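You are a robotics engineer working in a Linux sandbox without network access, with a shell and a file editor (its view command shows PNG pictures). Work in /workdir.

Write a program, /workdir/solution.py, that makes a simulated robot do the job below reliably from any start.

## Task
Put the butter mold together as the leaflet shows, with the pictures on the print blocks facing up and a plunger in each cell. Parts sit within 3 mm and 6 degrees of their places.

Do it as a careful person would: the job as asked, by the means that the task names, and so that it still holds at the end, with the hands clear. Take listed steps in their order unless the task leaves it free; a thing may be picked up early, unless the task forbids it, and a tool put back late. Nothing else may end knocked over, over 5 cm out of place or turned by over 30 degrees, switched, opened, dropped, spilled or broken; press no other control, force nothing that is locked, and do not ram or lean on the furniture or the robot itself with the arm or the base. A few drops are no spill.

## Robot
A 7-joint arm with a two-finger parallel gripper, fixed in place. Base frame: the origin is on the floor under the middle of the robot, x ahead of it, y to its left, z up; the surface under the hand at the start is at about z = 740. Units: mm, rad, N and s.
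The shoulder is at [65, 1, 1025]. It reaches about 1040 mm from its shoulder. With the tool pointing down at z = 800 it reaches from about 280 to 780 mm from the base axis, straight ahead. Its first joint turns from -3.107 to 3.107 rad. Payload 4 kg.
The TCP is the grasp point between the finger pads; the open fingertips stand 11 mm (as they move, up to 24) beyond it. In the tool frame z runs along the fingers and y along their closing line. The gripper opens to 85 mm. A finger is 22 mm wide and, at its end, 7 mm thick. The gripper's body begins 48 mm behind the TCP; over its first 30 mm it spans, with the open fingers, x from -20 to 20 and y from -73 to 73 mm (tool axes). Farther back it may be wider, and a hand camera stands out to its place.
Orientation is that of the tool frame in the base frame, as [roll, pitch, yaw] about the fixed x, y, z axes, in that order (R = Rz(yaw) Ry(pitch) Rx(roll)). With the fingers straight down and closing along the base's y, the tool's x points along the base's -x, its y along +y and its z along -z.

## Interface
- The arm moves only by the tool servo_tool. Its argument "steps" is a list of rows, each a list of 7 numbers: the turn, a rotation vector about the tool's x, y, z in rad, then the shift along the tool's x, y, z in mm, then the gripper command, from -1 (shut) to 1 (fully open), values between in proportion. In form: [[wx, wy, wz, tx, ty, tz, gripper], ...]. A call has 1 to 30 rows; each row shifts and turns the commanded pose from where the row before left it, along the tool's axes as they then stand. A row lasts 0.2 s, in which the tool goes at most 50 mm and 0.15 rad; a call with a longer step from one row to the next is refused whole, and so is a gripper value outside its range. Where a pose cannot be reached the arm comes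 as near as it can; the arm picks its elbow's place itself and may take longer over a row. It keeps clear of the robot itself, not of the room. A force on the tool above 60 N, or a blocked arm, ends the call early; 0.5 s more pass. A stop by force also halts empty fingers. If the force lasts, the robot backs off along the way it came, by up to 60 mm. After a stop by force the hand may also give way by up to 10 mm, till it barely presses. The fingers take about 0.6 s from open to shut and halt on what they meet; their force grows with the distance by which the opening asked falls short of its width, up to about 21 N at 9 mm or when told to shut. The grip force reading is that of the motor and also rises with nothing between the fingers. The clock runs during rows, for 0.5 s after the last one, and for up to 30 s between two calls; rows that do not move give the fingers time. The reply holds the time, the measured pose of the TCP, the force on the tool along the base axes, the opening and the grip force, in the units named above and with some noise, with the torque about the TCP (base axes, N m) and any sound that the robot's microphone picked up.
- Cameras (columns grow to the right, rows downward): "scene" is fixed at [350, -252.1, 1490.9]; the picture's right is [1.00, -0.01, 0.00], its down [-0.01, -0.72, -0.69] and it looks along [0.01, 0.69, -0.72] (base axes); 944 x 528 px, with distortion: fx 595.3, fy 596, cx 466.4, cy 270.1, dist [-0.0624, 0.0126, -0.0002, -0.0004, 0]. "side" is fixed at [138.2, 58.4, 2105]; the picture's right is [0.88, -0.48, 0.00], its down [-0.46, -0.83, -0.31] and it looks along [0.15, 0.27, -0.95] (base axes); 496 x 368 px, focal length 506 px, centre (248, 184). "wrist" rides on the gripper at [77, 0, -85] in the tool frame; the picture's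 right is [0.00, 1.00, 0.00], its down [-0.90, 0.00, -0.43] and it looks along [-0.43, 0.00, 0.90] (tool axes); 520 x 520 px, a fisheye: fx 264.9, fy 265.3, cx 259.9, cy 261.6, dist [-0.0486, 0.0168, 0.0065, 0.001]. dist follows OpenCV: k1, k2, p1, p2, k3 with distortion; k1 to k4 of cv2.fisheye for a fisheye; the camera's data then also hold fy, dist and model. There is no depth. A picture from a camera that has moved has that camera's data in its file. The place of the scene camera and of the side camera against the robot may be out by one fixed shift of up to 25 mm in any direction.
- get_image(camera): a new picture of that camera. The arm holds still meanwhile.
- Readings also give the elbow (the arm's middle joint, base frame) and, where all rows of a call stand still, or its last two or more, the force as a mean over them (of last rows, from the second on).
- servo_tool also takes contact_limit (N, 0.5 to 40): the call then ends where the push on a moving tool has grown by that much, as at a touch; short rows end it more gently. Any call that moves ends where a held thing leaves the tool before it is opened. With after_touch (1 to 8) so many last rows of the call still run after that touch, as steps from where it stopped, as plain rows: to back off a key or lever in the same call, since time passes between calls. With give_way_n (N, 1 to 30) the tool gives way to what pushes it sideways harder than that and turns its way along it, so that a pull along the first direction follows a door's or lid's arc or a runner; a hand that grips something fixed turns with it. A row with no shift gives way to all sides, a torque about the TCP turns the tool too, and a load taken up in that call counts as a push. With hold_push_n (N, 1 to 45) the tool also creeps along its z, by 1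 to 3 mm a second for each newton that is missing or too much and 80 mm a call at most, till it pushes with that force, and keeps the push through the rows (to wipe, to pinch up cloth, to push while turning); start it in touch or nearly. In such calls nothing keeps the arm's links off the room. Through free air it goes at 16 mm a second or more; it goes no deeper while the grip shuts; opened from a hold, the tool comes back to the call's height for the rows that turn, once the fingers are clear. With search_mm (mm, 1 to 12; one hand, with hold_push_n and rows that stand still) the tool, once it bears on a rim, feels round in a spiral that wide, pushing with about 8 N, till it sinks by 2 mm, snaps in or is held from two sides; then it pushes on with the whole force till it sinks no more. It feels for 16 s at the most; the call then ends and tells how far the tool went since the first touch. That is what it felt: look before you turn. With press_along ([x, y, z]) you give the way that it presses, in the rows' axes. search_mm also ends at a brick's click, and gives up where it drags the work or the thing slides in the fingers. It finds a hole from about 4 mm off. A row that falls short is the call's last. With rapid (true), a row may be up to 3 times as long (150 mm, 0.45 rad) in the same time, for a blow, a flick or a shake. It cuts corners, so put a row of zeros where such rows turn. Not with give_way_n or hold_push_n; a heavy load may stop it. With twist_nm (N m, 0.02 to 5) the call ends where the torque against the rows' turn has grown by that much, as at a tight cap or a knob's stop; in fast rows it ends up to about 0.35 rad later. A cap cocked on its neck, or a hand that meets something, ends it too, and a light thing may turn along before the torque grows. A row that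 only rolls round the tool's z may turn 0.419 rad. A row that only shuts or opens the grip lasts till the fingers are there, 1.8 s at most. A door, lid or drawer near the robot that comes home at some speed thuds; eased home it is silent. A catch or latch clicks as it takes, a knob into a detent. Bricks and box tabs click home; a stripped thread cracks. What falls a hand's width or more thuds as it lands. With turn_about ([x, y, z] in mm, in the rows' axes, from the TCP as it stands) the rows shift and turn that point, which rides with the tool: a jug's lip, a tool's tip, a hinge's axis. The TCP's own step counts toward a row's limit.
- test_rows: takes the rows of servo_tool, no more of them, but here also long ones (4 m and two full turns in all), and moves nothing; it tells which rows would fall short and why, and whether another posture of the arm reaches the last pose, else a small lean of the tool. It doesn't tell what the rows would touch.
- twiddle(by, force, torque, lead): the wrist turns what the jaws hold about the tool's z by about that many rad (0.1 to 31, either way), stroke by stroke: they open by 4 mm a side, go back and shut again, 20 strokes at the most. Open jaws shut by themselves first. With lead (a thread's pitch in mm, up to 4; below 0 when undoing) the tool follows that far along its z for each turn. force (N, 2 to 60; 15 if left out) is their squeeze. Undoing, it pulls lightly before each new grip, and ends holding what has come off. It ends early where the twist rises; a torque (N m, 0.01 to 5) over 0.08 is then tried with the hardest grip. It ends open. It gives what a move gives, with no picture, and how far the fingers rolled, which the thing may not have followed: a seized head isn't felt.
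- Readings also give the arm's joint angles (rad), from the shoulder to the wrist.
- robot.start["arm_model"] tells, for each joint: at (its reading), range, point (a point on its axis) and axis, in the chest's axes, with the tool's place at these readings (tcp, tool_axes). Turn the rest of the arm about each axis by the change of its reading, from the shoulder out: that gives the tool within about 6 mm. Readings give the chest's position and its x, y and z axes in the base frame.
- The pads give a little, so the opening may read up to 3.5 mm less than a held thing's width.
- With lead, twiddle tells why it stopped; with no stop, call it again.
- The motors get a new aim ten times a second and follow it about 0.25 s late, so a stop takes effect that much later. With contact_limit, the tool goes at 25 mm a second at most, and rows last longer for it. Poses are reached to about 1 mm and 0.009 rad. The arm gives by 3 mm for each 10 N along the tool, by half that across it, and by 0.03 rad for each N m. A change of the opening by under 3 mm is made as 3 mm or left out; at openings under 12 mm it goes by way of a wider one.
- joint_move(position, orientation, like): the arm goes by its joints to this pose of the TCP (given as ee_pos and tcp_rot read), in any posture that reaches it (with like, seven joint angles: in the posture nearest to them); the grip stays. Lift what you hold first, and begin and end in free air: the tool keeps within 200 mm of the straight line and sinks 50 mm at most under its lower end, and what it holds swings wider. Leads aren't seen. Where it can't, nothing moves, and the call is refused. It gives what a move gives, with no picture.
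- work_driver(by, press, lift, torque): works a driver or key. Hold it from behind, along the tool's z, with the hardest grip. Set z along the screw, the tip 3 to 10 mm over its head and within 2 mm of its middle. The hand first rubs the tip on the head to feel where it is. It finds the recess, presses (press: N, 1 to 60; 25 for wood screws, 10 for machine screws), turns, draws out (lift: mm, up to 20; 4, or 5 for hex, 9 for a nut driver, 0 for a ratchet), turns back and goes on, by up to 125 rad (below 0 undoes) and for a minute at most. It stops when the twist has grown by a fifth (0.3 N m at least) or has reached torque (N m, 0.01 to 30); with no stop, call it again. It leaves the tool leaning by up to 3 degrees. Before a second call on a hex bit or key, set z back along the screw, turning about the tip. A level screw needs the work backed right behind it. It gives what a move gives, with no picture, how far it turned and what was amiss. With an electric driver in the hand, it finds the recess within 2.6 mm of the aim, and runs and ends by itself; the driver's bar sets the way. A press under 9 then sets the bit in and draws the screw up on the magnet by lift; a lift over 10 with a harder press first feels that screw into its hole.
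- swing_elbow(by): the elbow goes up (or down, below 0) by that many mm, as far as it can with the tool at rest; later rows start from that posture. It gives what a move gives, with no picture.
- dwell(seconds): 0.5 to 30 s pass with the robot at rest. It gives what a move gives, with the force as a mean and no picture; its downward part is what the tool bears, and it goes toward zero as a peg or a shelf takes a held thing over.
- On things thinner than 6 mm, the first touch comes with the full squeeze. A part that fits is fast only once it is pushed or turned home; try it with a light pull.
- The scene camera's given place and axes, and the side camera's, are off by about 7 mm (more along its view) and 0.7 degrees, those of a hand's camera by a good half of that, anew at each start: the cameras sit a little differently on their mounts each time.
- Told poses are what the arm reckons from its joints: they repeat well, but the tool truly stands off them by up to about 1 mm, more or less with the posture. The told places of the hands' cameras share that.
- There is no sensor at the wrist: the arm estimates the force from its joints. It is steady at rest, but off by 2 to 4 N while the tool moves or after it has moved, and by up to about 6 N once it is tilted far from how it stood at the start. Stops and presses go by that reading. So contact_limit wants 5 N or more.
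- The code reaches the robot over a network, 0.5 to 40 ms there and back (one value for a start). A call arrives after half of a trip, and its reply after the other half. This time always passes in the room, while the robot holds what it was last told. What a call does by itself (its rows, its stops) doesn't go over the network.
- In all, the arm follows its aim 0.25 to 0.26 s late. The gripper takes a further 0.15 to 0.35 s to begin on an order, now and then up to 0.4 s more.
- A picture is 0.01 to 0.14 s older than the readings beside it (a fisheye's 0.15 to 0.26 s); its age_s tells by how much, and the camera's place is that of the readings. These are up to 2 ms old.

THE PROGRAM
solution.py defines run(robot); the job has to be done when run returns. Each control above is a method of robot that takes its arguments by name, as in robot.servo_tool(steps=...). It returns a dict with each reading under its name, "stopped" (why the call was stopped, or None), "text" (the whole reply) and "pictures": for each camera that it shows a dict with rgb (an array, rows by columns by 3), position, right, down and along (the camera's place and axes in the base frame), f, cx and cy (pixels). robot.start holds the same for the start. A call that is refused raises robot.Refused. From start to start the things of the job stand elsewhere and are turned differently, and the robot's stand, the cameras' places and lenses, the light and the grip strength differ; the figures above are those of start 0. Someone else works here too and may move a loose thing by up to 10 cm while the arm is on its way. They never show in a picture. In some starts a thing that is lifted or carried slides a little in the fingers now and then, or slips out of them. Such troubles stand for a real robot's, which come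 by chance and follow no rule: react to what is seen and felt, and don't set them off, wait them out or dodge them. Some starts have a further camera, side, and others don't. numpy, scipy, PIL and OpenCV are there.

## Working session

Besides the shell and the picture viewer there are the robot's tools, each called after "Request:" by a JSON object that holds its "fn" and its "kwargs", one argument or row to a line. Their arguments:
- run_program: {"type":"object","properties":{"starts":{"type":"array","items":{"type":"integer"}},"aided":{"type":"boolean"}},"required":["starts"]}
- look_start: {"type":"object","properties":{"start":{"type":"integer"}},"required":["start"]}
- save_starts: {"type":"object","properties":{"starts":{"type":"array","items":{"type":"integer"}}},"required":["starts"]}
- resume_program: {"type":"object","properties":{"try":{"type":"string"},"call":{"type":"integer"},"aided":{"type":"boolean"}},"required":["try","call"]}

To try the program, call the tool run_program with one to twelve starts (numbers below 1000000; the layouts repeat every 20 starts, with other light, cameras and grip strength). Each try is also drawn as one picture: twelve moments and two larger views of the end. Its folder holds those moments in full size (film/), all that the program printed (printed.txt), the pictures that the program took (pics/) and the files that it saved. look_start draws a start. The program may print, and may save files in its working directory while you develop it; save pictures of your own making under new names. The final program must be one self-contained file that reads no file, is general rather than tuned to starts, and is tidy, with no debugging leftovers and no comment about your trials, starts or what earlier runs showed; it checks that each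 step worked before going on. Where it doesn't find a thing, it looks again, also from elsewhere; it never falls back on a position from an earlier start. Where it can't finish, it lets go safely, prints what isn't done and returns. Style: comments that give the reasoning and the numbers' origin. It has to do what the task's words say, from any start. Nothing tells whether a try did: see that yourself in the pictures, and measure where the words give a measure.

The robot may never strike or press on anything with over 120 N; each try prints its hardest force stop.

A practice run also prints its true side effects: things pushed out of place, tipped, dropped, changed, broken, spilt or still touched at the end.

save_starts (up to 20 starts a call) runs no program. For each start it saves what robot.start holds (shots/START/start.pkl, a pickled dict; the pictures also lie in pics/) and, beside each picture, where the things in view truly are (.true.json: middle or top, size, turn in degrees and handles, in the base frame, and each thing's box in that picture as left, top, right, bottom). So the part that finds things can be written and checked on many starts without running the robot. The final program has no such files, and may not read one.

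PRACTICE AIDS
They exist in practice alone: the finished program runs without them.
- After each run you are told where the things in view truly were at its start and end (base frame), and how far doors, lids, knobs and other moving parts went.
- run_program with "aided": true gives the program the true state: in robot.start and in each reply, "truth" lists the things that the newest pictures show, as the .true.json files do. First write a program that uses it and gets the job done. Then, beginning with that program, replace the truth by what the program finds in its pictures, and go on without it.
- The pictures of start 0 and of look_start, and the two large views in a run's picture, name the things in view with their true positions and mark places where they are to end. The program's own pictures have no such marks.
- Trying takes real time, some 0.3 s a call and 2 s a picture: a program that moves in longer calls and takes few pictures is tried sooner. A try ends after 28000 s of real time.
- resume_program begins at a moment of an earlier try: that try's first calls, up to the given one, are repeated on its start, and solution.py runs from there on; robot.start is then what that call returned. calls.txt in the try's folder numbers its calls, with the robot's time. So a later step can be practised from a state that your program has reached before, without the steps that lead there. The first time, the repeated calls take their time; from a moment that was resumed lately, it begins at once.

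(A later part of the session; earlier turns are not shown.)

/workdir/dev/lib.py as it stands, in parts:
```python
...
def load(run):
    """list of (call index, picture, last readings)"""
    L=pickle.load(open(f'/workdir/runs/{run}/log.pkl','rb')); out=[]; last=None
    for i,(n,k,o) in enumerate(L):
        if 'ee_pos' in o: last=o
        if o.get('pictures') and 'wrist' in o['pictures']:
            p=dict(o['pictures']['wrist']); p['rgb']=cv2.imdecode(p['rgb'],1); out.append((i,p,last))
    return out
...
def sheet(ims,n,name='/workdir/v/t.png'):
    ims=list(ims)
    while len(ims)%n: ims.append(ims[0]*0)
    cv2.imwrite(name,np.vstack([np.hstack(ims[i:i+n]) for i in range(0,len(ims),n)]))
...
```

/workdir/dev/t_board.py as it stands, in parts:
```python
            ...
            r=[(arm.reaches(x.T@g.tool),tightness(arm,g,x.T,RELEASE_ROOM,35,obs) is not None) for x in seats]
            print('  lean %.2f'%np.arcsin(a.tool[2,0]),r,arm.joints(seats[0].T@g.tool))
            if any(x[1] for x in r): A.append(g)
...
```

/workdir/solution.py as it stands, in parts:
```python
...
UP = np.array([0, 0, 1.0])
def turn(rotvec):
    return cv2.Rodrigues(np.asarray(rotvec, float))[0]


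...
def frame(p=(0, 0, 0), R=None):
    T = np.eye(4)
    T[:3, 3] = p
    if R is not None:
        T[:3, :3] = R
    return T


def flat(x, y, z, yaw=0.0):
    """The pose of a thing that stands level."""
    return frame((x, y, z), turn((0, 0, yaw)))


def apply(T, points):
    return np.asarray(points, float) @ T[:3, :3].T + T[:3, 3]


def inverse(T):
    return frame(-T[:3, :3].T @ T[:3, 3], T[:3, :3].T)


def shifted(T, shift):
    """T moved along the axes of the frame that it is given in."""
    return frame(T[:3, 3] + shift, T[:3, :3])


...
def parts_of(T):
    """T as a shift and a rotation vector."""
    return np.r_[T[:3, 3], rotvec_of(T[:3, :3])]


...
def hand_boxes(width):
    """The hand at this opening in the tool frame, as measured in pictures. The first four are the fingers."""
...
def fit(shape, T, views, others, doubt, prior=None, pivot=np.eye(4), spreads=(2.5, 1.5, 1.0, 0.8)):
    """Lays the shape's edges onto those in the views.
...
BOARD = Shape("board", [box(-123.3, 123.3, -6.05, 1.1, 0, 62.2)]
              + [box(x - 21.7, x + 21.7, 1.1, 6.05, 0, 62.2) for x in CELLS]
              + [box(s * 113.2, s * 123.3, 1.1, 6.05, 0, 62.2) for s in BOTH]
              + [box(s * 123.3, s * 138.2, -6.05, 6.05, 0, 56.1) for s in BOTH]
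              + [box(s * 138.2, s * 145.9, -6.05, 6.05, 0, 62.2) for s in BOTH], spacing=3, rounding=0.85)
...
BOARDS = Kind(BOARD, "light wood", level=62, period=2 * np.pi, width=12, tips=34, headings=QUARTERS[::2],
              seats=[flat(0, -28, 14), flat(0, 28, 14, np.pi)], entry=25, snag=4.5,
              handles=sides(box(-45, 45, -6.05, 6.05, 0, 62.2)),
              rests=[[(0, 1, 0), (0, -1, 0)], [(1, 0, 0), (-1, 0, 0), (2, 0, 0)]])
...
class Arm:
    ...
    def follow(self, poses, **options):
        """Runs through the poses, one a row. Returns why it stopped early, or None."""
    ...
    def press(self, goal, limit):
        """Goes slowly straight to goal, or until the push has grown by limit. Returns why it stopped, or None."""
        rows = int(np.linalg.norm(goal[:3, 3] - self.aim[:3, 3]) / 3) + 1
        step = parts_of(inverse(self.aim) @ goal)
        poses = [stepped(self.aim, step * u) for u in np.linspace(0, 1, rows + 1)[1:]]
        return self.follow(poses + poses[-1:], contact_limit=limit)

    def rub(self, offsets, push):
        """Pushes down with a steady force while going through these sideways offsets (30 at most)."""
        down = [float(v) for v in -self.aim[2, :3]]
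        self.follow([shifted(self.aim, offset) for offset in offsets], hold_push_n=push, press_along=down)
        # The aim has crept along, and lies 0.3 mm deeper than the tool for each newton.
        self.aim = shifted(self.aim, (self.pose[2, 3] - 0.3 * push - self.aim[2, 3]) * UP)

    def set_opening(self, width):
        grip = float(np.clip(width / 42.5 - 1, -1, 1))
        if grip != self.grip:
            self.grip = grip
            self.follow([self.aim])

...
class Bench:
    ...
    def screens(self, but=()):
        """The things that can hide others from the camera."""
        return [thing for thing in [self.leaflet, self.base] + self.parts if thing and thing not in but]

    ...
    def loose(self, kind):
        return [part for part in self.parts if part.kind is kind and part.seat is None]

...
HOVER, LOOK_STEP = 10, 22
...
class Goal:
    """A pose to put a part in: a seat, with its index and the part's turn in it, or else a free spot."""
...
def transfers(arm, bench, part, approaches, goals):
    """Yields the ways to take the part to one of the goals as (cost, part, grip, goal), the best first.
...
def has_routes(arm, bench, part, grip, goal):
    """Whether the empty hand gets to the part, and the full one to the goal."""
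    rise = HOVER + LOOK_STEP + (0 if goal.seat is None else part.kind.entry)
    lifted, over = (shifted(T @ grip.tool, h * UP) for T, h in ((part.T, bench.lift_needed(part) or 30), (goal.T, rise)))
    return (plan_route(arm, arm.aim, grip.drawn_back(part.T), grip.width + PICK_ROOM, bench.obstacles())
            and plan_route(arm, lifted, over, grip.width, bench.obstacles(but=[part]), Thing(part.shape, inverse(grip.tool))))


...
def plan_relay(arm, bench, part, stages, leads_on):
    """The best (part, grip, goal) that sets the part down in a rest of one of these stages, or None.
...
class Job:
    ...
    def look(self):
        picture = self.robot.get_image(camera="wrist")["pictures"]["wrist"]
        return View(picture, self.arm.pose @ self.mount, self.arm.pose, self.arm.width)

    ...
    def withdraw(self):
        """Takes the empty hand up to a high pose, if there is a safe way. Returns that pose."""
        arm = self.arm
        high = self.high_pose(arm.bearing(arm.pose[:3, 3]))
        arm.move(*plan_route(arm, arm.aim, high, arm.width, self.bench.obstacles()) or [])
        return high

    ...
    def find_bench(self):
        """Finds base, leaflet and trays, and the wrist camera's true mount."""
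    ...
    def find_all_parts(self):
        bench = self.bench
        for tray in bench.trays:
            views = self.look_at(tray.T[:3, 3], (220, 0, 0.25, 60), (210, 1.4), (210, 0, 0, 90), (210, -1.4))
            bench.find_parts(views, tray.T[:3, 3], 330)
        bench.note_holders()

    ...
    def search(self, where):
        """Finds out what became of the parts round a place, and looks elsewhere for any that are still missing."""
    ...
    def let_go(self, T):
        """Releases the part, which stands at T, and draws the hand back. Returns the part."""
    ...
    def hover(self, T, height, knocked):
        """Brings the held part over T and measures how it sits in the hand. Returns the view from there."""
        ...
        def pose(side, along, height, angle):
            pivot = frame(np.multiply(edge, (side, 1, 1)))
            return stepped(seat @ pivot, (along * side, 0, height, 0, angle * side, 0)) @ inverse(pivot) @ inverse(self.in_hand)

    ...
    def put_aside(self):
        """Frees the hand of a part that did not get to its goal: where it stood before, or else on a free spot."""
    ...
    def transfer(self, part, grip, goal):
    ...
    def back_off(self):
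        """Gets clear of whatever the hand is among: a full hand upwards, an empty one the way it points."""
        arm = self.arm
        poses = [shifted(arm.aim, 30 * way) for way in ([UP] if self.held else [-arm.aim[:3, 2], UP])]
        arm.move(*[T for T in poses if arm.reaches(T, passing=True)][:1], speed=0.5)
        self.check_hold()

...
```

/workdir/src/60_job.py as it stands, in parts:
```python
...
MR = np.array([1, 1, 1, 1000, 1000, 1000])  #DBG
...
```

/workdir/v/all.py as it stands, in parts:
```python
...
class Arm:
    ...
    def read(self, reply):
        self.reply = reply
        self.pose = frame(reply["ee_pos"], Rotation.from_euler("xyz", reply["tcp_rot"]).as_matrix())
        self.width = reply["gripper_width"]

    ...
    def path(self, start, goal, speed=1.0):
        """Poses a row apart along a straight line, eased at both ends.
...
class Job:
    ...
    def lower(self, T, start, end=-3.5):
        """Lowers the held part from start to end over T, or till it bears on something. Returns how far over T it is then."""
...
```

```bash
cd /workdir; cat dev/lib.py; cat dev/grab.py; ls runs/042_start11
```

```text
import glob,pickle,sys,os
_src=''.join(open(f).read() for f in sorted(glob.glob('/workdir/src/*.py')))
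exec(compile(_src,'/workdir/v/all.py','exec'))
open('/workdir/v/all.py','w').write(_src)
np.set_printoptions(precision=2,suppress=True,linewidth=200,legacy="1.25")
def load(run):
    """list of (call index, picture, last readings)"""
    L=pickle.load(open(f'/workdir/runs/{run}/log.pkl','rb')); out=[]; last=None
    for i,(n,k,o) in enumerate(L):
        if 'ee_pos' in o: last=o
        if o.get('pictures') and 'wrist' in o['pictures']:
            p=dict(o['pictures']['wrist']); p['rgb']=cv2.imdecode(p['rgb'],1); out.append((i,p,last))
    return out
def toolT(r): return frame(r['ee_pos'],Rotation.from_euler('xyz',r['tcp_rot']).as_matrix())
def camT(p):
    U,_,V=np.linalg.svd(np.array([p['right'],p['down'],p['along']],float).T); return frame(p['position'],U@V)
import json
def truth(s):
    T={}
    for f in glob.glob(f'/workdir/shots/{s%20}/pics/*.true.json'):
        for t in json.load(open(f))['things']: T[(t['name'],tuple(t['centre']))]=t
    return [(t['name'].split()[-1],flat(t['centre'][0],t['centre'][1],t['foot_top_z'][0],np.radians(t['yaw']))) for t in T.values()]
def draw(view,items,others=(),k=3,crop=None):
    im=cv2.resize(view.rgb[:,:,::-1],None,fx=k,fy=k,interpolation=cv2.INTER_CUBIC); P=[]
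    for i,(sh,T) in enumerate(items):
        e=Edges(sh,T,view,list(others)+[x for j,x in enumerate(items) if j!=i],3)
        for p,c in zip(e.pixels,e.crowded):
            cv2.circle(im,tuple(np.rint(((p+.5)*k-.5)*16).astype(int)),16,(255,255,0) if c else (255,0,255),-1,cv2.LINE_AA,4); P.append(p)
    if crop and P:
        c=(np.min(P,0)+np.max(P,0))/2*k; im=cv2.getRectSubPix(im,(crop,crop),tuple(np.rint(c)))
    return im
def sheet(ims,n,name='/workdir/v/t.png'):
    ims=list(ims)
    while len(ims)%n: ims.append(ims[0]*0)
    cv2.imwrite(name,np.vstack([np.hstack(ims[i:i+n]) for i in range(0,len(ims),n)]))
S={s.name:s for s in (BASE,BOARD,DIVIDER,BLOCK,CLAMP,PLUNGER)}
def survey(s):
    return [os.path.basename(d) for d in glob.glob(f'/workdir/runs/00[67]_start{s}')][0]
def calibrated(s):
    T,mount,tab,L=pickle.load(open(f'/workdir/v/cal{s%2}.pkl','rb'))[s]
    return [View(p,toolT(r)@mount,toolT(r),r['gripper_width']) for i,p,r in load(survey(s))],T,tab,L
def bench_of(s):
    d=pickle.load(open(f'/workdir/v/bench{s%2}.pkl','rb'))[s]; K={k.name:k for k in STEPS}
    b=Bench(d['table']); b.base=Thing(BASE,d['base']); b.leaflet=Thing(SHEET,d['leaflet'])
    b.trays=[Thing(tray_shape(*z),T) for T,z in d['trays']]; b.parts=[Part(K[n],T) for n,T in d['parts']]
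    return b
class FakeRobot:
    def __init__(s,k): s.start=pickle.load(open(f'/workdir/shots/{k}/start.pkl','rb'))
def draw(view,items,others=(),k=3,crop=None):
    im=cv2.resize(view.rgb[:,:,::-1],None,fx=k,fy=k,interpolation=cv2.INTER_CUBIC); P=[]
    for i,(sh,T) in enumerate(items):
        e=Edges(sh,T,view,list(others)+[Thing(*x) for j,x in enumerate(items) if j!=i],3)
        for p,c in zip(e.pixels,e.crowded):
            cv2.circle(im,tuple(np.rint(((p+.5)*k-.5)*16).astype(int)),16,(255,255,0) if c else (255,0,255),-1,cv2.LINE_AA,4); P.append(p)
    if crop and P:
        c=(np.min(P,0)+np.max(P,0))/2*k; im=cv2.getRectSubPix(im,(crop,crop),tuple(np.rint(c)))
    return im
def views_of(run,mount):
    return {i:View(p,toolT(r)@mount,toolT(r),r['gripper_width']) for i,p,r in load(run)}
KINDS={k.name:k for k in STEPS}
def cases_of(run): return pickle.load(open(f'/workdir/v/cases_{run}.pkl','rb'))
def bench_from(c):
    b=Bench(c['table']); b.colour=c['colour']; b.base=Thing(BASE,c['base']); b.leaflet=Thing(SHEET,c['leaflet'])
    b.trays=[Thing(tray_shape(*z),T) for T,z in c['trays']]
    for n,T,seat in c['parts']:
        p=Part(KINDS[n],T); p.seat=seat; b.parts.append(p)
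    return b
RUNS011=['011_start%d'%s for s in (0,1,3,4,6,8,9,10)]
MR=np.array([1,1,1,1000,1000,1000])
def full(s):
    V,T,tab,L=calibrated(s); b=bench_of(s); c=b.base.T[:3,3]; b.learn_colour(V[:3],c); b.find_bare_table(V[:3],c); b.note_holders()
    arm=Arm(FakeRobot(s)); return b,arm
def cases_of(run): return pickle.load(open(f'/workdir/runs/{run}/cases.pkl','rb'))
def bench_from(c):
    b=Bench(c['table']); b.colour=c['colour']; b.base=Thing(BASE,c['base']); b.leaflet=Thing(SHEET,c['leaflet'])
    b.trays=[Thing(tray_shape(*z),T) for T,z in c['trays']]; b.holders=[Thing(BOARD_HOLDER if k else DIVIDER_HOLDER,T) for k,T in c['holders']]; b.not_bare=cKDTree(c['not_bare'])
    for n,T,seat in c['parts']:
        p=Part(KINDS[n],T); p.seat=seat; b.parts.append(p)
    return b
RUNS015=['015_start%d'%s for s in (20,21,23,24,28,29)]
def state_of(run,i=-1):
    c=pickle.load(open(f'/workdir/runs/{run}/states.pkl','rb'))[i]; b=bench_from(c); b.failures=c['failures']
    arm=Arm(FakeRobot(int(run.split('start')[1])%20)); arm.aim=arm.pose=c['aim']; return b,arm,c
def case(name):
    c=pickle.load(open(f'/workdir/v/cases/{name}.pkl','rb'))
    return bench_from(c),[View(dict(p,rgb=cv2.imdecode(p['rgb'],1)),toolT(r)@c['mount'],toolT(r),r['gripper_width']) for p,r in c['pics']],c
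"""Keeps chosen explore cases, with their pictures, in v/cases/NAME.pkl. Arguments: name:run:index"""
import pickle,sys,os,cv2
os.makedirs('/workdir/v/cases',exist_ok=True); last=None
for a in sys.argv[1:]:
    name,run,i=a.split(':')
    if run!=last: L=None; L=pickle.load(open(f'/workdir/runs/{run}/log.pkl','rb')); C=pickle.load(open(f'/workdir/runs/{run}/cases.pkl','rb')); last=run
    c=C[int(i)]; c['pics']=[(L[k][2]['pictures']['wrist'],next({x:o[x] for x in('ee_pos','tcp_rot','gripper_width')} for _,_,o in L[k::-1] if 'ee_pos' in o)) for k in c['views']]
    pickle.dump(c,open(f'/workdir/v/cases/{name}.pkl','wb'))
calls.txt
cases.pkl
dbg.txt
film
film.png
log.pkl
pics
printed.txt
solution.py
states.pkl
time.txt
```

```bash
cd /workdir; export OMP_NUM_THREADS=1 OPENBLAS_NUM_THREADS=1; cat > dev/t_topple.py <<'E'
exec(open('/workdir/dev/lib.py').read())
ims=[]
for run,call in (('042_start11',310),('044_start216',273),('039_start6',210),('040_start8',209)):
    if not os.path.exists(f'/workdir/runs/{run}/log.pkl'): print('no log',run); continue
    L=pickle.load(open(f'/workdir/runs/{run}/log.pkl','rb'))
    # the release: first grip-only row after the board is held
    held=False
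    for i in range(call,call+60):
        n,k,o=L[i]
        if n=='servo_tool':
            g=k['steps'][-1][6]
            if g==-1: held=True
            if held and g>-1: break
    print(run,'release',i)
    for j in range(i-2,i+8):
        n,k,o=L[j]
        print('  ',j,n,len(k.get('steps',[])),o.get('time'),o.get('ee_pos'),o.get('gripper_width'),o.get('force'),o.get('ft_torque'),[s for s in o['text'].split('\n') if 'sound' in s.lower() or 'thud' in s.lower()])
    P=[cv2.imdecode(L[j][2]['pictures']['wrist']['rgb'],1)[:,:,::-1] for j in range(i-4,i+25) if L[j][0]=='get_image'][:4]
    ims+=[cv2.resize(p,(400,400)) for p in P]
    del L
sheet(ims,4)
E
python3 dev/t_topple.py
```

```text
042_start11 release 326
   324 servo_tool 3 695.3 [409.1, 457.1, 891.0] 62.1 [2.1, -1.5, -0.7] [0.12, 0.25, 0.08] []
   325 servo_tool 5 696.9 [408.9, 457.4, 884.8] 62.1 [0.7, 0.4, 1.0] [0.14, 0.16, 0.05] []
   326 servo_tool 1 698.5 [409.0, 457.4, 884.8] 69.6 [0.7, 0.4, 0.9] [0.1, 0.19, 0.04] []
   327 servo_tool 7 700.5 [460.6, 406.3, 903.9] 69.6 [4.4, -1.4, 0.5] [0.14, 0.31, 0.07] []
   328 servo_tool 1 701.6 [460.2, 406.2, 904.6] 85.3 [3.5, -1.0, 0.8] [0.06, 0.25, 0.02] []
   329 servo_tool 30 709.0 [205.6, 421.7, 904.0] 85.3 [0.6, 0.9, 2.1] [-0.06, 0.31, 0.11] []
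   330 servo_tool 9 711.3 [238.1, 527.0, 889.1] 85.3 [1.1, -0.6, 2.5] [0.12, 0.54, 0.28] []
   331 get_image 0 None None None None None []
   332 servo_tool 19 716.1 [426.1, 481.5, 1009.0] 85.3 [0.5, -1.0, 0.5] [0.12, 0.1, 0.07] []
   333 get_image 0 None None None None None []
044_start216 release 290
   288 servo_tool 3 776.0 [208.5, 640.5, 937.5] 61.9 [0.0, -0.7, -0.8] [-0.12, 0.16, 0.04] []
   289 servo_tool 5 777.5 [208.0, 639.9, 929.6] 61.9 [0.5, 0.2, 4.0] [-0.21, 0.01, 0.16] []
   290 servo_tool 1 779.5 [207.8, 639.9, 929.5] 69.5 [0.5, -0.2, -0.1] [-0.07, 0.09, 0.19] []
   291 servo_tool 10 782.5 [150.2, 581.8, 1008.3] 69.5 [0.6, -0.1, -1.5] [-0.03, 0.0, 0.09] ['heard: thud, thud']
   292 servo_tool 1 783.6 [150.2, 581.8, 1008.3] 85.1 [0.5, 0.0, -1.5] [-0.05, -0.01, 0.08] []
   293 servo_tool 11 786.4 [47.3, 643.1, 889.0] 85.1 [1.4, -0.6, -0.8] [0.06, 0.06, 0.11] []
   294 get_image 0 None None None None None []
   295 servo_tool 14 789.9 [203.6, 525.9, 889.4] 85.1 [0.2, -1.1, -0.2] [0.05, 0.03, -0.01] []
   296 get_image 0 None None None None None []
   297 servo_tool 18 794.2 [183.4, 507.6, 889.8] 85.1 [-0.1, -1.1, 0.3] [0.11, -0.1, 0.02] []
039_start6 release 226
   224 servo_tool 3 476.1 [543.8, 157.7, 897.1] 62.0 [0.6, 1.9, 0.5] [-0.2, 0.21, 0.18] []
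   225 servo_tool 5 477.8 [544.0, 157.8, 889.5] 62.0 [0.4, 3.6, 1.8] [-0.17, 0.18, 0.09] []
   226 servo_tool 1 479.4 [543.9, 157.8, 889.5] 69.6 [0.1, 3.2, 2.0] [-0.22, 0.18, 0.1] []
   227 servo_tool 7 481.3 [517.0, 93.0, 908.8] 69.6 [0.3, 2.6, 0.0] [-0.02, 0.1, -0.05] []
   228 servo_tool 1 482.4 [517.0, 92.9, 908.7] 85.2 [0.2, 2.6, 0.1] [0.0, 0.08, -0.06] []
   229 swing_elbow 0 483.7 [516.9, 92.2, 908.4] 85.2 [1.4, 3.4, -0.1] [-0.06, 0.12, 0.09] []
   230 servo_tool 30 490.7 [375.5, 229.6, 908.5] 85.2 [-0.8, 2.7, 0.4] [-0.14, -0.04, 0.09] []
   231 servo_tool 13 493.8 [453.2, 312.2, 889.5] 85.2 [0.2, 2.2, 0.0] [-0.29, 0.08, 0.0] []
   232 get_image 0 None None None None None []
   233 servo_tool 30 501.4 [665.8, 196.9, 889.5] 85.2 [-0.1, 1.8, -1.8] [-0.19, -0.02, 0.21] []
040_start8 release 227
   225 servo_tool 3 517.7 [412.6, 371.9, 921.9] 62.0 [2.0, -1.2, -0.2] [0.13, 0.05, 0.31] []
   226 servo_tool 5 519.3 [412.6, 371.9, 915.0] 62.0 [1.2, -2.1, 1.7] [0.22, -0.02, 0.23] []
   227 servo_tool 1 520.7 [412.5, 371.9, 915.0] 69.8 [1.0, -2.3, 1.5] [0.21, -0.01, 0.22] []
   228 servo_tool 9 523.0 [412.8, 284.0, 965.5] 69.8 [0.5, -0.9, -0.3] [0.27, 0.04, 0.03] []
   229 servo_tool 1 524.2 [412.7, 284.0, 965.5] 85.2 [0.5, -1.0, -0.3] [0.29, 0.04, 0.04] []
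   230 swing_elbow 0 525.2 [412.8, 284.0, 965.6] 85.2 [0.5, -1.1, 0.0] [0.25, 0.01, 0.03] []
   231 servo_tool 30 532.5 [219.5, 357.8, 966.5] 85.2 [0.9, -0.7, -0.4] [0.09, 0.04, -0.09] []
   232 servo_tool 11 535.2 [261.0, 459.7, 889.8] 85.2 [0.6, 0.3, 2.3] [0.07, 0.14, -0.07] []
   233 get_image 0 None None None None None []
   234 servo_tool 29 543.9 [486.8, 461.8, 889.7] 85.2 [0.5, -1.6, -1.4] [0.16, 0.04, 0.05] []
```

View /workdir/v/t.png

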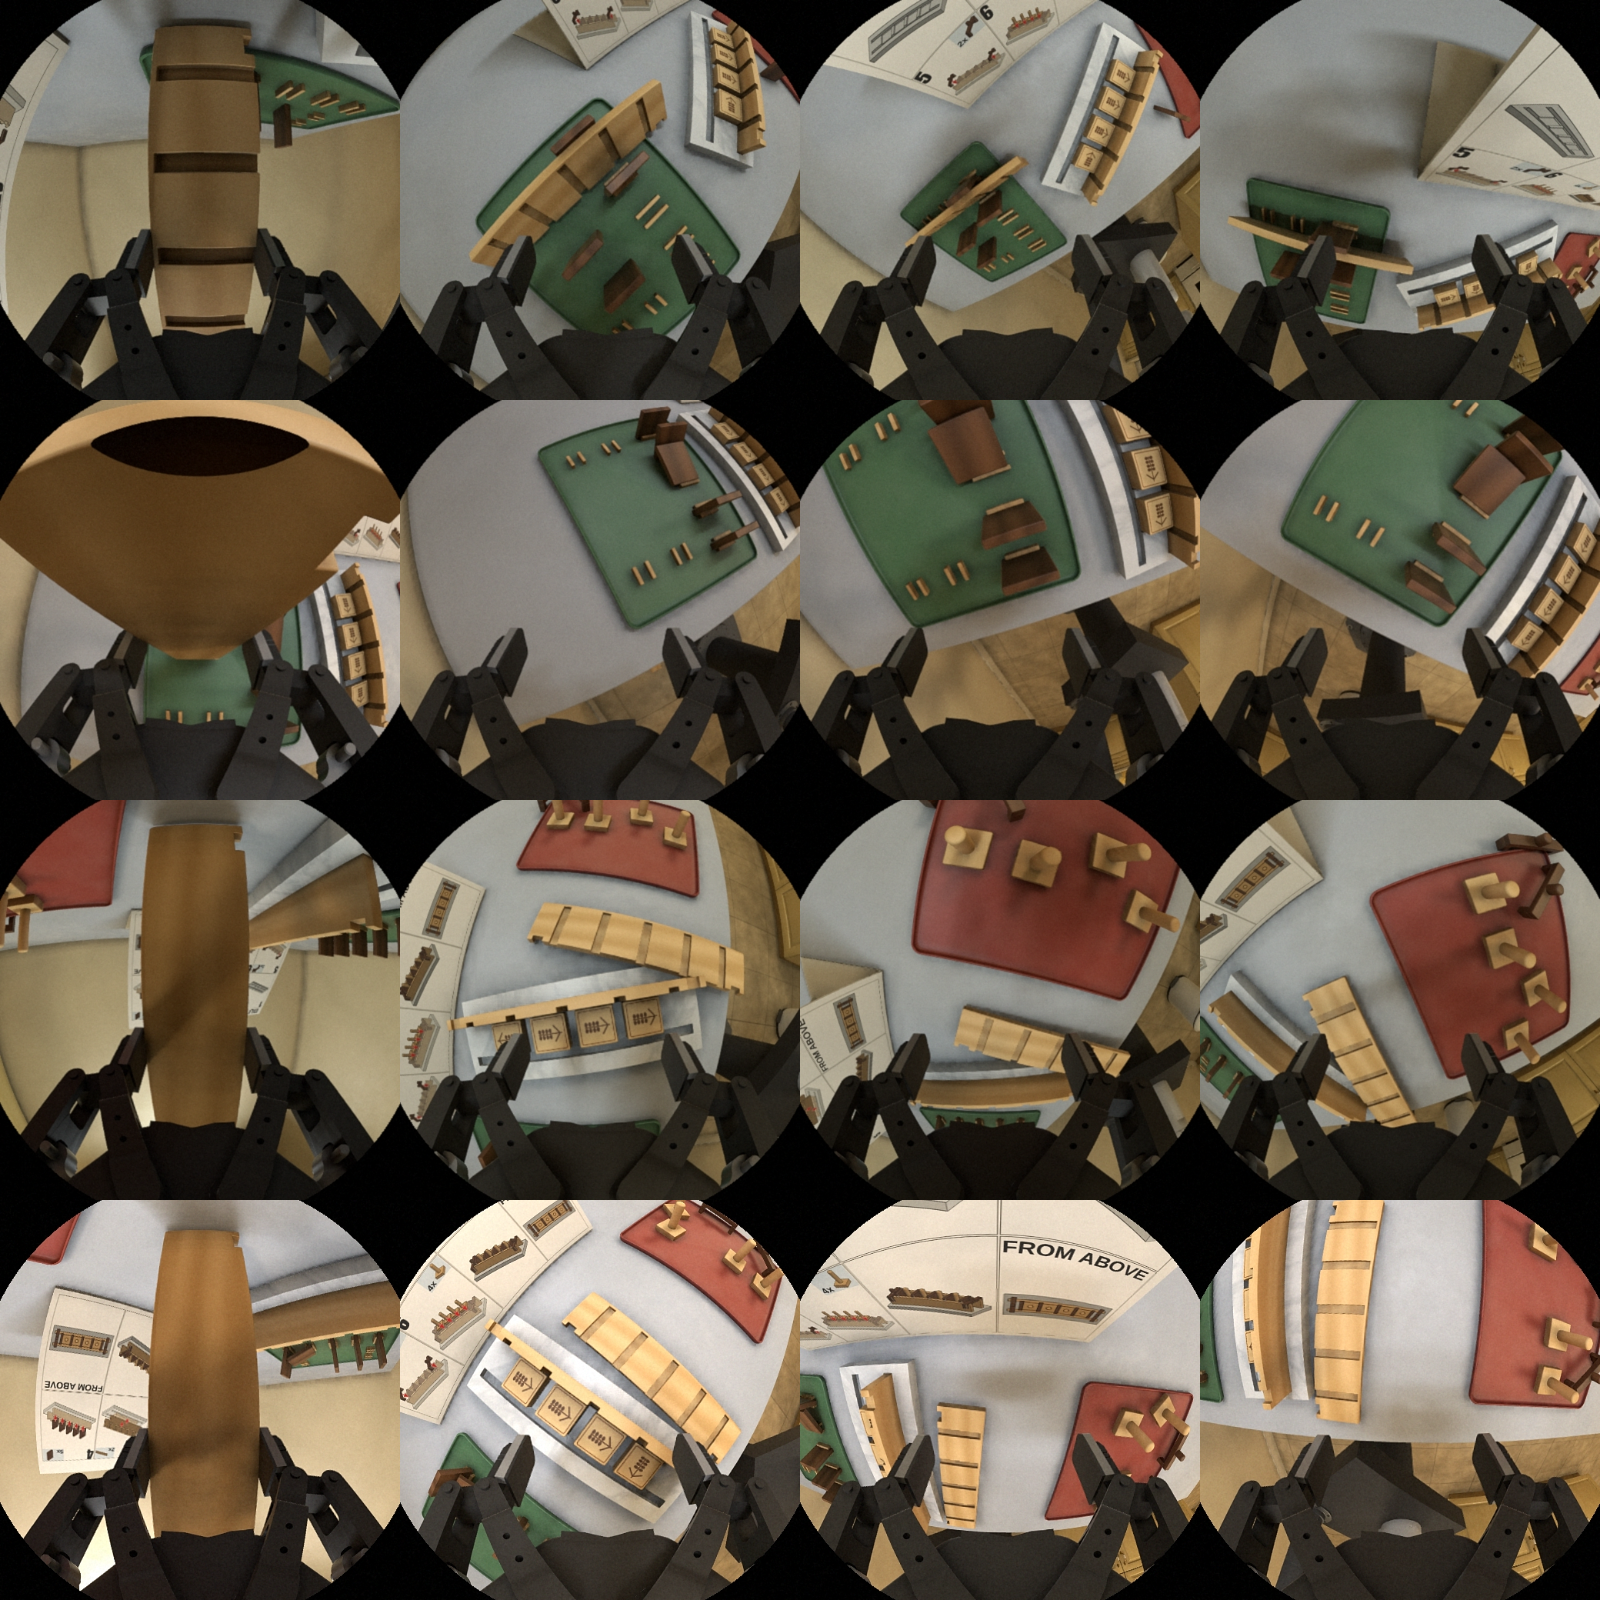

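```bash
cd /workdir; export OMP_NUM_THREADS=1 OPENBLAS_NUM_THREADS=1; cat > dev/t_topple2.py <<'E'
exec(open('/workdir/dev/lib.py').read())
for run,call in (('042_start11',326),('039_start6',226),('040_start8',227)):
    L=pickle.load(open(f'/workdir/runs/{run}/log.pkl','rb'))
    for j in range(call,call+30):
        n,k,o=L[j]
        if 'heard' in o['text']: print(run,j,n,len(k.get('steps',[])),L[j-2][2].get('ee_pos') or L[j-1][2].get('ee_pos'),o.get('ee_pos'),o.get('time'),[s for s in o['text'].split('\n') if 'heard' in s.lower()])
    del L
E
python3 dev/t_topple2.py
```

```text
(no output)
```

```bash
cd /workdir; cat > dev/exp_end.py <<'E'


# ======== experiment: stand a flat board on its end again and again, with several ways of letting go
import time as _tm, contextlib, random as _rnd
class REC: log = []
RESULTS = []
VARIANTS = "ABC"
def _set_down(job, goal):
    arm = job.arm
    on_end = abs(goal.T[2, 0]) > 0.9 and job.grip.width > 50
    v = VARIANTS[len(RESULTS) % len(VARIANTS)] if on_end else "A"
    job.hover(goal.T, HOVER, True)
    if job.lower(goal.T, HOVER - 2) < -2:
        arm.press(shifted(arm.aim, -5 * UP), 6)
    lean = np.arccos(-arm.pose[2, 2]); f0 = arm.reply["force"][2]; z0 = arm.pose[2, 3]
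    if v == "C":
        arm.rub([np.zeros(3)] * 6, 4)
    f1 = arm.reply["force"][2]; z1 = arm.pose[2, 3]
    if v in "BC":
        arm.set_opening(arm.width + 0.5)
    w = arm.width; f2 = arm.reply["force"][2]
    grip = job.grip
    part = job.let_go(goal.T)
    arm.follow([arm.aim] * 10)
    view = job.look()
    others = job.bench.screens(but=[part])
    T, ag = fit(part.shape, part.T, [view], others, (3, 3, 0.15, 0.003, 0.003, 0.05), spreads=(4, 3, 2.5, 1.5, 1))
    if on_end:
        RESULTS.append((v, ag > 0.5))
        print("END", v, "stands" if ag > 0.5 else "FELL", round(ag, 2), "lean %.2f" % lean, "cam up" if arm.pose[2, 0] > 0 else "cam down", "cost %.2f" % grip.cost, f0, f1, f2, round(z1 - z0, 1), w, parts_of(inverse(part.T) @ T) * MR, arm.reply["time"], flush=True)
    if ag > 0.5: part.T = T
    else: job.search(part.middle)
Job.set_down = _set_down
def _body(robot):
    job = Job(robot); arm, b = job.arm, job.bench; t0 = _tm.time()
    job.find_bench(); job.find_all_parts()
    near = lambda p: np.linalg.norm(p.T[:2, 3])
    part = min(b.loose(BOARDS), key=near); other = [p for p in b.loose(BOARDS) if p is not part]
    job.transfer(*plan_relay(arm, b, part, [1], lambda s: plan_relay(arm, b, part, [2], lambda s: True)))
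    idle = 0
    while _tm.time() - t0 < LIMIT and len(RESULTS) < 30 and idle < 8:
        parts = [p for p in b.loose(BOARDS) if not p.level or p.T[2, 3] < b.table + 2]
        if not parts: print("lost"); break
        part = parts[0]; n = len(RESULTS)
        flat_ = abs(part.T[2, 1]) > 0.8
        if flat_: plan = plan_relay(arm, b, part, [1], lambda s: True)
        else:
            rests = BOARDS.rests[2]; BOARDS.rests[2] = rests[:2]
            plan = plan_relay(arm, b, part, [2], lambda s: plan_relay(arm, b, part, [1], lambda s: True)) or plan_relay(arm, b, part, [1], lambda s: True)
            BOARDS.rests[2] = rests
        if not plan: print("no plan", part.T); break
        try: job.transfer(*plan)
        except Hitch as h:
            print("Hitch", h)
            try:
                job.back_off()
                if job.held: job.put_aside()
                job.search(h.where)
            except Hitch as h: print("Hitch again", h)
        idle = 0 if len(RESULTS) > n else idle + 1
    job.withdraw()
LIMIT = 900
def run(robot):
    np.set_printoptions(precision=1, suppress=True, linewidth=200, legacy="1.25")
    try:
        with open("dbg.txt", "w") as f, contextlib.redirect_stdout(f): _body(robot)
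    finally:
        print(" ".join(v + "+-"[not ok] for v, ok in RESULTS))
E
cat src/*.py dev/exp_end.py > solution.py && python3 -m py_compile solution.py
```

```text
(no output)
```

Request:
{"fn": "run_program", "kwargs": {
  "starts": [0,6,8,11]
}}

```text
start 0: the program ran to its end; ended at 665 s after 240 calls; force stops 0; side effects: none; picture: runs/049_start0/film.png
truly, at the start (base frame, mm): marble mold base middle [281.0, 454.0, 752.0], turned 1.0 degrees; print block middle [360.0, 209.0, 754.0], turned -42.0 degrees; print block middle [408.0, 261.0, 754.0], turned -42.0 degrees; print block middle [455.0, 312.0, 754.0], turned -42.0 degrees; print block middle [674.0, 396.0, 750.0], turned 118.0 degrees; grooved side board middle [-9.0, 739.0, 775.0], turned 45.0 degrees; grooved side board middle [33.0, 697.0, 775.0], turned 45.0 degrees; mold divider middle [13.0, 562.0, 777.0], turned 45.0 degrees; mold divider middle [52.0, 601.0, 777.0], turned 45.0 degrees; mold divider middle [90.0, 640.0, 777.0], turned 45.0 degrees; mold divider middle [129.0, 680.0, 777.0], turned 45.0 degrees; mold divider middle [168.0, 719.0, 777.0], turned 45.0 degrees; mold clamp middle [655.0, 303.0, 767.0], turned -134.0 degrees; mold clamp middle [568.0, 228.0, 771.0], turned 164.0 degrees; butter plunger middle [418.0, 156.0, 780.0], turned -42.0 degrees; butter plunger middle [471.0, 235.0, 780.0], turned -155.0 degrees
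truly, at the end (base frame, mm): marble mold base middle [281.0, 454.0, 752.0], turned 1.0 degrees; print block middle [360.0, 209.0, 754.0], turned -42.0 degrees; print block middle [408.0, 261.0, 754.0], turned -42.0 degrees; print block middle [455.0, 312.0, 754.0], turned -42.0 degrees; print block middle [674.0, 396.0, 750.0], turned 118.0 degrees; grooved side board middle [-9.0, 739.0, 775.0], turned 45.0 degrees; grooved side board middle [300.0, 314.0, 886.0], turned 76.0 degrees; mold divider middle [13.0, 562.0, 777.0], turned 45.0 degrees; mold divider middle [52.0, 601.0, 777.0], turned 45.0 degrees; mold divider middle [90.0, 640.0, 777.0], turned 45.0 degrees; mold divider middle [129.0, 680.0, 777.0], turned 45.0 degrees; mold divider middle [168.0, 719.0, 777.0], turned 45.0 degrees; mold clamp middle [655.0, 303.0, 767.0], turned -134.0 degrees; mold clamp middle [568.0, 228.0, 771.0], turned 164.0 degrees; butter plunger middle [418.0, 156.0, 780.0], turned -42.0 degrees; butter plunger middle [471.0, 235.0, 780.0], turned -155.0 degrees

start 6: the program ran to its end; ended at 614 s after 215 calls; force stops 0; side effects: none; picture: runs/049_start6/film.png
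truly, at the start (base frame, mm): marble mold base middle [471.0, 332.0, 752.0], turned 63.0 degrees; print block middle [582.0, 65.0, 754.0], turned -48.0 degrees; print block middle [633.0, 112.0, 754.0], turned -48.0 degrees; print block middle [685.0, 159.0, 754.0], turned -48.0 degrees; print block middle [748.0, 202.0, 754.0], turned 67.0 degrees; grooved side board middle [200.0, 564.0, 775.0], turned 58.0 degrees; grooved side board middle [251.0, 531.0, 775.0], turned 58.0 degrees; mold divider middle [259.0, 396.0, 777.0], turned 58.0 degrees; mold divider middle [289.0, 442.0, 777.0], turned 58.0 degrees; mold divider middle [318.0, 488.0, 777.0], turned 58.0 degrees; mold divider middle [348.0, 535.0, 777.0], turned 58.0 degrees; mold divider middle [377.0, 581.0, 777.0], turned 58.0 degrees; mold clamp middle [885.0, 114.0, 767.0], turned 31.0 degrees; mold clamp middle [833.0, 82.0, 771.0], turned 79.0 degrees; butter plunger middle [634.0, 7.0, 780.0], turned -48.0 degrees; butter plunger middle [712.0, 20.0, 780.0], turned 140.0 degrees
truly, at the end (base frame, mm): marble mold base middle [471.0, 332.0, 752.0], turned 63.0 degrees; print block middle [582.0, 65.0, 754.0], turned -48.0 degrees; print block middle [633.0, 112.0, 754.0], turned -48.0 degrees; print block middle [685.0, 159.0, 754.0], turned -48.0 degrees; print block middle [748.0, 202.0, 754.0], turned 67.0 degrees; grooved side board middle [200.0, 564.0, 775.0], turned 58.0 degrees; grooved side board middle [551.0, 172.0, 886.0], turned -157.0 degrees; mold divider middle [259.0, 396.0, 777.0], turned 58.0 degrees; mold divider middle [289.0, 442.0, 777.0], turned 58.0 degrees; mold divider middle [318.0, 488.0, 777.0], turned 58.0 degrees; mold divider middle [348.0, 535.0, 777.0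], turned 58.0 degrees; mold divider middle [377.0, 581.0, 777.0], turned 58.0 degrees; mold clamp middle [885.0, 114.0, 767.0], turned 31.0 degrees; mold clamp middle [833.0, 82.0, 771.0], turned 79.0 degrees; butter plunger middle [634.0, 7.0, 780.0], turned -48.0 degrees; butter plunger middle [712.0, 20.0, 780.0], turned 140.0 degrees

start 8: the program ran to its end; ended at 580 s after 214 calls; force stops 0; side effects: none; picture: runs/049_start8/film.png
truly, at the start (base frame, mm): marble mold base middle [272.0, 481.0, 752.0], turned 45.0 degrees; print block middle [412.0, 175.0, 754.0], turned -46.0 degrees; print block middle [462.0, 224.0, 754.0], turned -46.0 degrees; print block middle [512.0, 273.0, 754.0], turned -46.0 degrees; print block middle [668.0, 399.0, 750.0], turned -135.0 degrees; grooved side board middle [30.0, 715.0, 775.0], turned 41.0 degrees; grooved side board middle [70.0, 670.0, 775.0], turned 41.0 degrees; mold divider middle [40.0, 537.0, 777.0], turned 41.0 degrees; mold divider middle [81.0, 573.0, 777.0], turned 41.0 degrees; mold divider middle [123.0, 609.0, 777.0], turned 41.0 degrees; mold divider middle [164.0, 646.0, 777.0], turned 41.0 degrees; mold divider middle [205.0, 682.0, 777.0], turned 41.0 degrees; mold clamp middle [542.0, 79.0, 771.0], turned 89.0 degrees; mold clamp middle [643.0, 150.0, 771.0], turned 132.0 degrees; butter plunger middle [466.0, 119.0, 780.0], turned -46.0 degrees; butter plunger middle [516.0, 168.0, 780.0], turned -46.0 degrees
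truly, at the end (base frame, mm): marble mold base middle [272.0, 481.0, 752.0], turned 45.0 degrees; print block middle [412.0, 175.0, 754.0], turned -46.0 degrees; print block middle [462.0, 224.0, 754.0], turned -46.0 degrees; print block middle [512.0, 273.0, 754.0], turned -46.0 degrees; print block middle [668.0, 399.0, 750.0], turned -135.0 degrees; grooved side board middle [30.0, 715.0, 775.0], turned 41.0 degrees; grooved side board middle [411.0, 383.0, 886.0], turned 23.0 degrees; mold divider middle [40.0, 537.0, 777.0], turned 41.0 degrees; mold divider middle [81.0, 573.0, 777.0], turned 41.0 degrees; mold divider middle [123.0, 609.0, 777.0], turned 41.0 degrees; mold divider middle [164.0, 646.0, 777.0], turned 41.0 degrees; mold divider middle [205.0, 682.0, 777.0], turned 41.0 degrees; mold clamp middle [542.0, 79.0, 771.0], turned 89.0 degrees; mold clamp middle [643.0, 150.0, 771.0], turned 132.0 degrees; butter plunger middle [466.0, 119.0, 780.0], turned -46.0 degrees; butter plunger middle [516.0, 168.0, 780.0], turned -46.0 degrees

start 11: the program ran to its end; ended at 262 s after 83 calls; force stops 0; side effects: none; picture: runs/049_start11/film.png
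truly, at the start (base frame, mm): marble mold base middle [477.0, 308.0, 752.0], turned -16.0 degrees; print block middle [535.0, 37.0, 754.0], turned -45.0 degrees; print block middle [584.0, 86.0, 754.0], turned -45.0 degrees; print block middle [634.0, 136.0, 754.0], turned -45.0 degrees; print block middle [837.0, 209.0, 750.0], turned 126.0 degrees; grooved side board middle [165.0, 570.0, 775.0], turned 41.0 degrees; grooved side board middle [204.0, 524.0, 775.0], turned 41.0 degrees; mold divider middle [172.0, 392.0, 777.0], turned 41.0 degrees; mold divider middle [214.0, 428.0, 777.0], turned 41.0 degrees; mold divider middle [256.0, 464.0, 777.0], turned 41.0 degrees; mold divider middle [298.0, 499.0, 777.0], turned 41.0 degrees; mold divider middle [339.0, 535.0, 777.0], turned 41.0 degrees; mold clamp middle [669.0, -41.0, 771.0], turned -45.0 degrees; mold clamp middle [738.0, -12.0, 771.0], turned -46.0 degrees; butter plunger middle [578.0, -7.0, 780.0], turned -22.0 degrees; butter plunger middle [639.0, 31.0, 780.0], turned -45.0 degrees
truly, at the end (base frame, mm): marble mold base middle [477.0, 308.0, 752.0], turned -16.0 degrees; print block middle [535.0, 37.0, 754.0], turned -45.0 degrees; print block middle [584.0, 86.0, 754.0], turned -45.0 degrees; print block middle [634.0, 136.0, 754.0], turned -45.0 degrees; print block middle [837.0, 209.0, 750.0], turned 126.0 degrees; grooved side board middle [417.0, 448.0, 886.0], turned -135.0 degrees; grooved side board middle [217.0, 529.0, 890.0], turned 53.0 degrees; mold divider middle [172.0, 392.0, 777.0], turned 41.0 degrees; mold divider middle [214.0, 428.0, 777.0], turned 41.0 degrees; mold divider middle [256.0, 464.0, 777.0], turned 41.0 degrees; mold divider middle [298.0, 499.0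, 777.0], turned 41.0 degrees; mold divider middle [339.0, 535.0, 777.0], turned 41.0 degrees; mold clamp middle [669.0, -41.0, 771.0], turned -45.0 degrees; mold clamp middle [738.0, -12.0, 771.0], turned -46.0 degrees; butter plunger middle [578.0, -7.0, 780.0], turned -22.0 degrees; butter plunger middle [639.0, 31.0, 780.0], turned -45.0 degrees
```

```bash
cd /workdir; for s in 0 6 8 11; do echo "== $s"; cat runs/049_start$s/printed.txt; grep -E "^board|^END|no plan|lost|Hitch|forget|fallen" runs/049_start$s/dbg.txt | cut -c1-150 | head -24; done
```

```text
== 0

board to None lean 0.6 t 98.8 call 0 width 12 cost 0.0 end lean 0.97
board to None lean 0.52 t 167.0 call 0 width 12.1 cost 0.17 end lean 0.52
board to None lean 0.52 t 221.9 call 0 width 12.1 cost 0.17 end lean 0.52
board to None lean 0.52 t 276.5 call 0 width 12.1 cost 0.17 end lean 0.52
Hitch the arm was held up
   forget board [270.4 314.  885.2] 482 1164
   fallen board [274.2 314.3 886.7] [-1.  0.  0.] 0.78 False None
board to None lean 0.53 t 376.6 call 0 width 12.1 cost 0.25 end lean 0.52
board to None lean 0.52 t 439.2 call 0 width 12.1 cost 0.17 end lean 0.52
board to None lean 0.52 t 501.0 call 0 width 12.1 cost 0.17 end lean 0.52
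board to None lean 0.52 t 554.2 call 0 width 12.1 cost 0.17 end lean 0.52
board to None lean 0.52 t 607.0 call 0 width 12.1 cost 0.17 end lean 0.52
== 6

board to None lean 0.3 t 99.7 call 0 width 12 cost 0.0 end lean 1.27
board to None lean 0.52 t 168.9 call 0 width 12.1 cost 0.16 end lean 0.52
board to None lean 0.52 t 233.5 call 0 width 12.1 cost 0.16 end lean 0.52
board to None lean 0.52 t 288.2 call 0 width 12.1 cost 0.16 end lean 0.52
board to None lean 0.52 t 341.4 call 0 width 12.1 cost 0.16 end lean 0.52
board to None lean 0.52 t 394.3 call 0 width 12.1 cost 0.16 end lean 0.52
board to None lean 0.52 t 447.2 call 0 width 12.1 cost 0.16 end lean 0.52
board to None lean 0.52 t 500.3 call 0 width 12.1 cost 0.16 end lean 0.52
board to None lean 0.52 t 554.6 call 0 width 12.1 cost 0.16 end lean 0.52
== 8

board to None lean 0.6 t 96.5 call 0 width 12 cost 0.0 end lean 0.97
board to None lean 0.52 t 143.5 call 0 width 12.1 cost 0.17 end lean 0.52
board to None lean 0.52 t 199.7 call 0 width 12.1 cost 0.17 end lean 0.52
board to None lean 0.52 t 252.5 call 0 width 12.1 cost 0.17 end lean 0.52
board to None lean 0.52 t 306.1 call 0 width 12.1 cost 0.17 end lean 0.52
board to None lean 0.52 t 360.2 call 0 width 12.1 cost 0.17 end lean 0.52
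board to None lean 0.52 t 414.2 call 0 width 12.1 cost 0.17 end lean 0.52
board to None lean 0.52 t 467.1 call 0 width 12.1 cost 0.17 end lean 0.52
board to None lean 0.52 t 519.9 call 0 width 12.1 cost 0.17 end lean 0.52
== 11

board to None lean 0.52 t 100.9 call 0 width 12.1 cost 0.05 end lean 1.05
board to None lean 0.52 t 159.3 call 0 width 12.1 cost 0.06 end lean 1.05
no plan [[  0.   -0.4   0.9 188.5]
```

```bash
cd /workdir; python3 - <<'E'
s=open('dev/exp_end.py').read()
a=s.index("    near = lambda"); b=s.index("        if not plan: print")
s=s[:a]+'''    near = lambda p: np.linalg.norm(p.T[:2, 3])
    part = min(b.loose(BOARDS), key=near); other = [p for p in b.loose(BOARDS) if p is not part]
    rnd = _rnd.Random(1)
    shallow = []
    for ap in BOARDS.approaches:
        if ap.width > 50:
            corners = np.array([c for bx in hand_boxes(ap.width) for c in itertools.product(*bx.T)])
            for R in BOARDS.rests[2][:2]:
                T = frame(R=R); floor = apply(T, BOARD.skin)[:, 2].min()
                if (T @ ap.tool)[2, 2] < -0.25:
                    g = next((g for g in ap.grips if apply(T @ g.tool, corners)[:, 2].min() > floor + 1.2 and g.fits), None)
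                    if g and g.cost < 0.45: shallow.append(g)
    job.transfer(*plan_relay(arm, b, part, [1], lambda s: True))
    idle = 0
    while _tm.time() - t0 < LIMIT and len(RESULTS) < 30 and idle < 4:
        parts = [p for p in b.loose(BOARDS) if p not in other]
        if not parts: print("lost"); break
        part = parts[0]; n = len(RESULTS)
        plan = None
        if abs(part.T[2, 0]) > 0.95:
            T = flat(*part.T[:3, 3], np.arctan2(part.T[1, 1], part.T[0, 1]))
            R = min(BOARDS.rests[1], key=lambda R: np.abs(R[2] - part.T[2, :3]).sum())
            R = turn((0, 0, np.arctan2(part.T[1, 1], part.T[0, 1]) - np.arctan2(R[1, 1], R[0, 1]))) @ R
            T = frame(part.T[:3, 3], R)
            T[2, 3] = b.table + 145.9 + (4 if part.T[2, 3] > b.table + 148 else 0)
            ways = [w[1:] for w in transfers(arm, b, part, shallow, [Goal(T)])]
            rnd.shuffle(ways)
            plan = next((w for w in ways if has_routes(arm, b, *w)), None)
        plan = plan or plan_relay(arm, b, part, [1], lambda s: True)
'''+s[b:]
open('dev/exp_end.py','w').write(s)
E
cat src/*.py dev/exp_end.py > solution.py && python3 -m py_compile solution.py
```

```text
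(no output)
```

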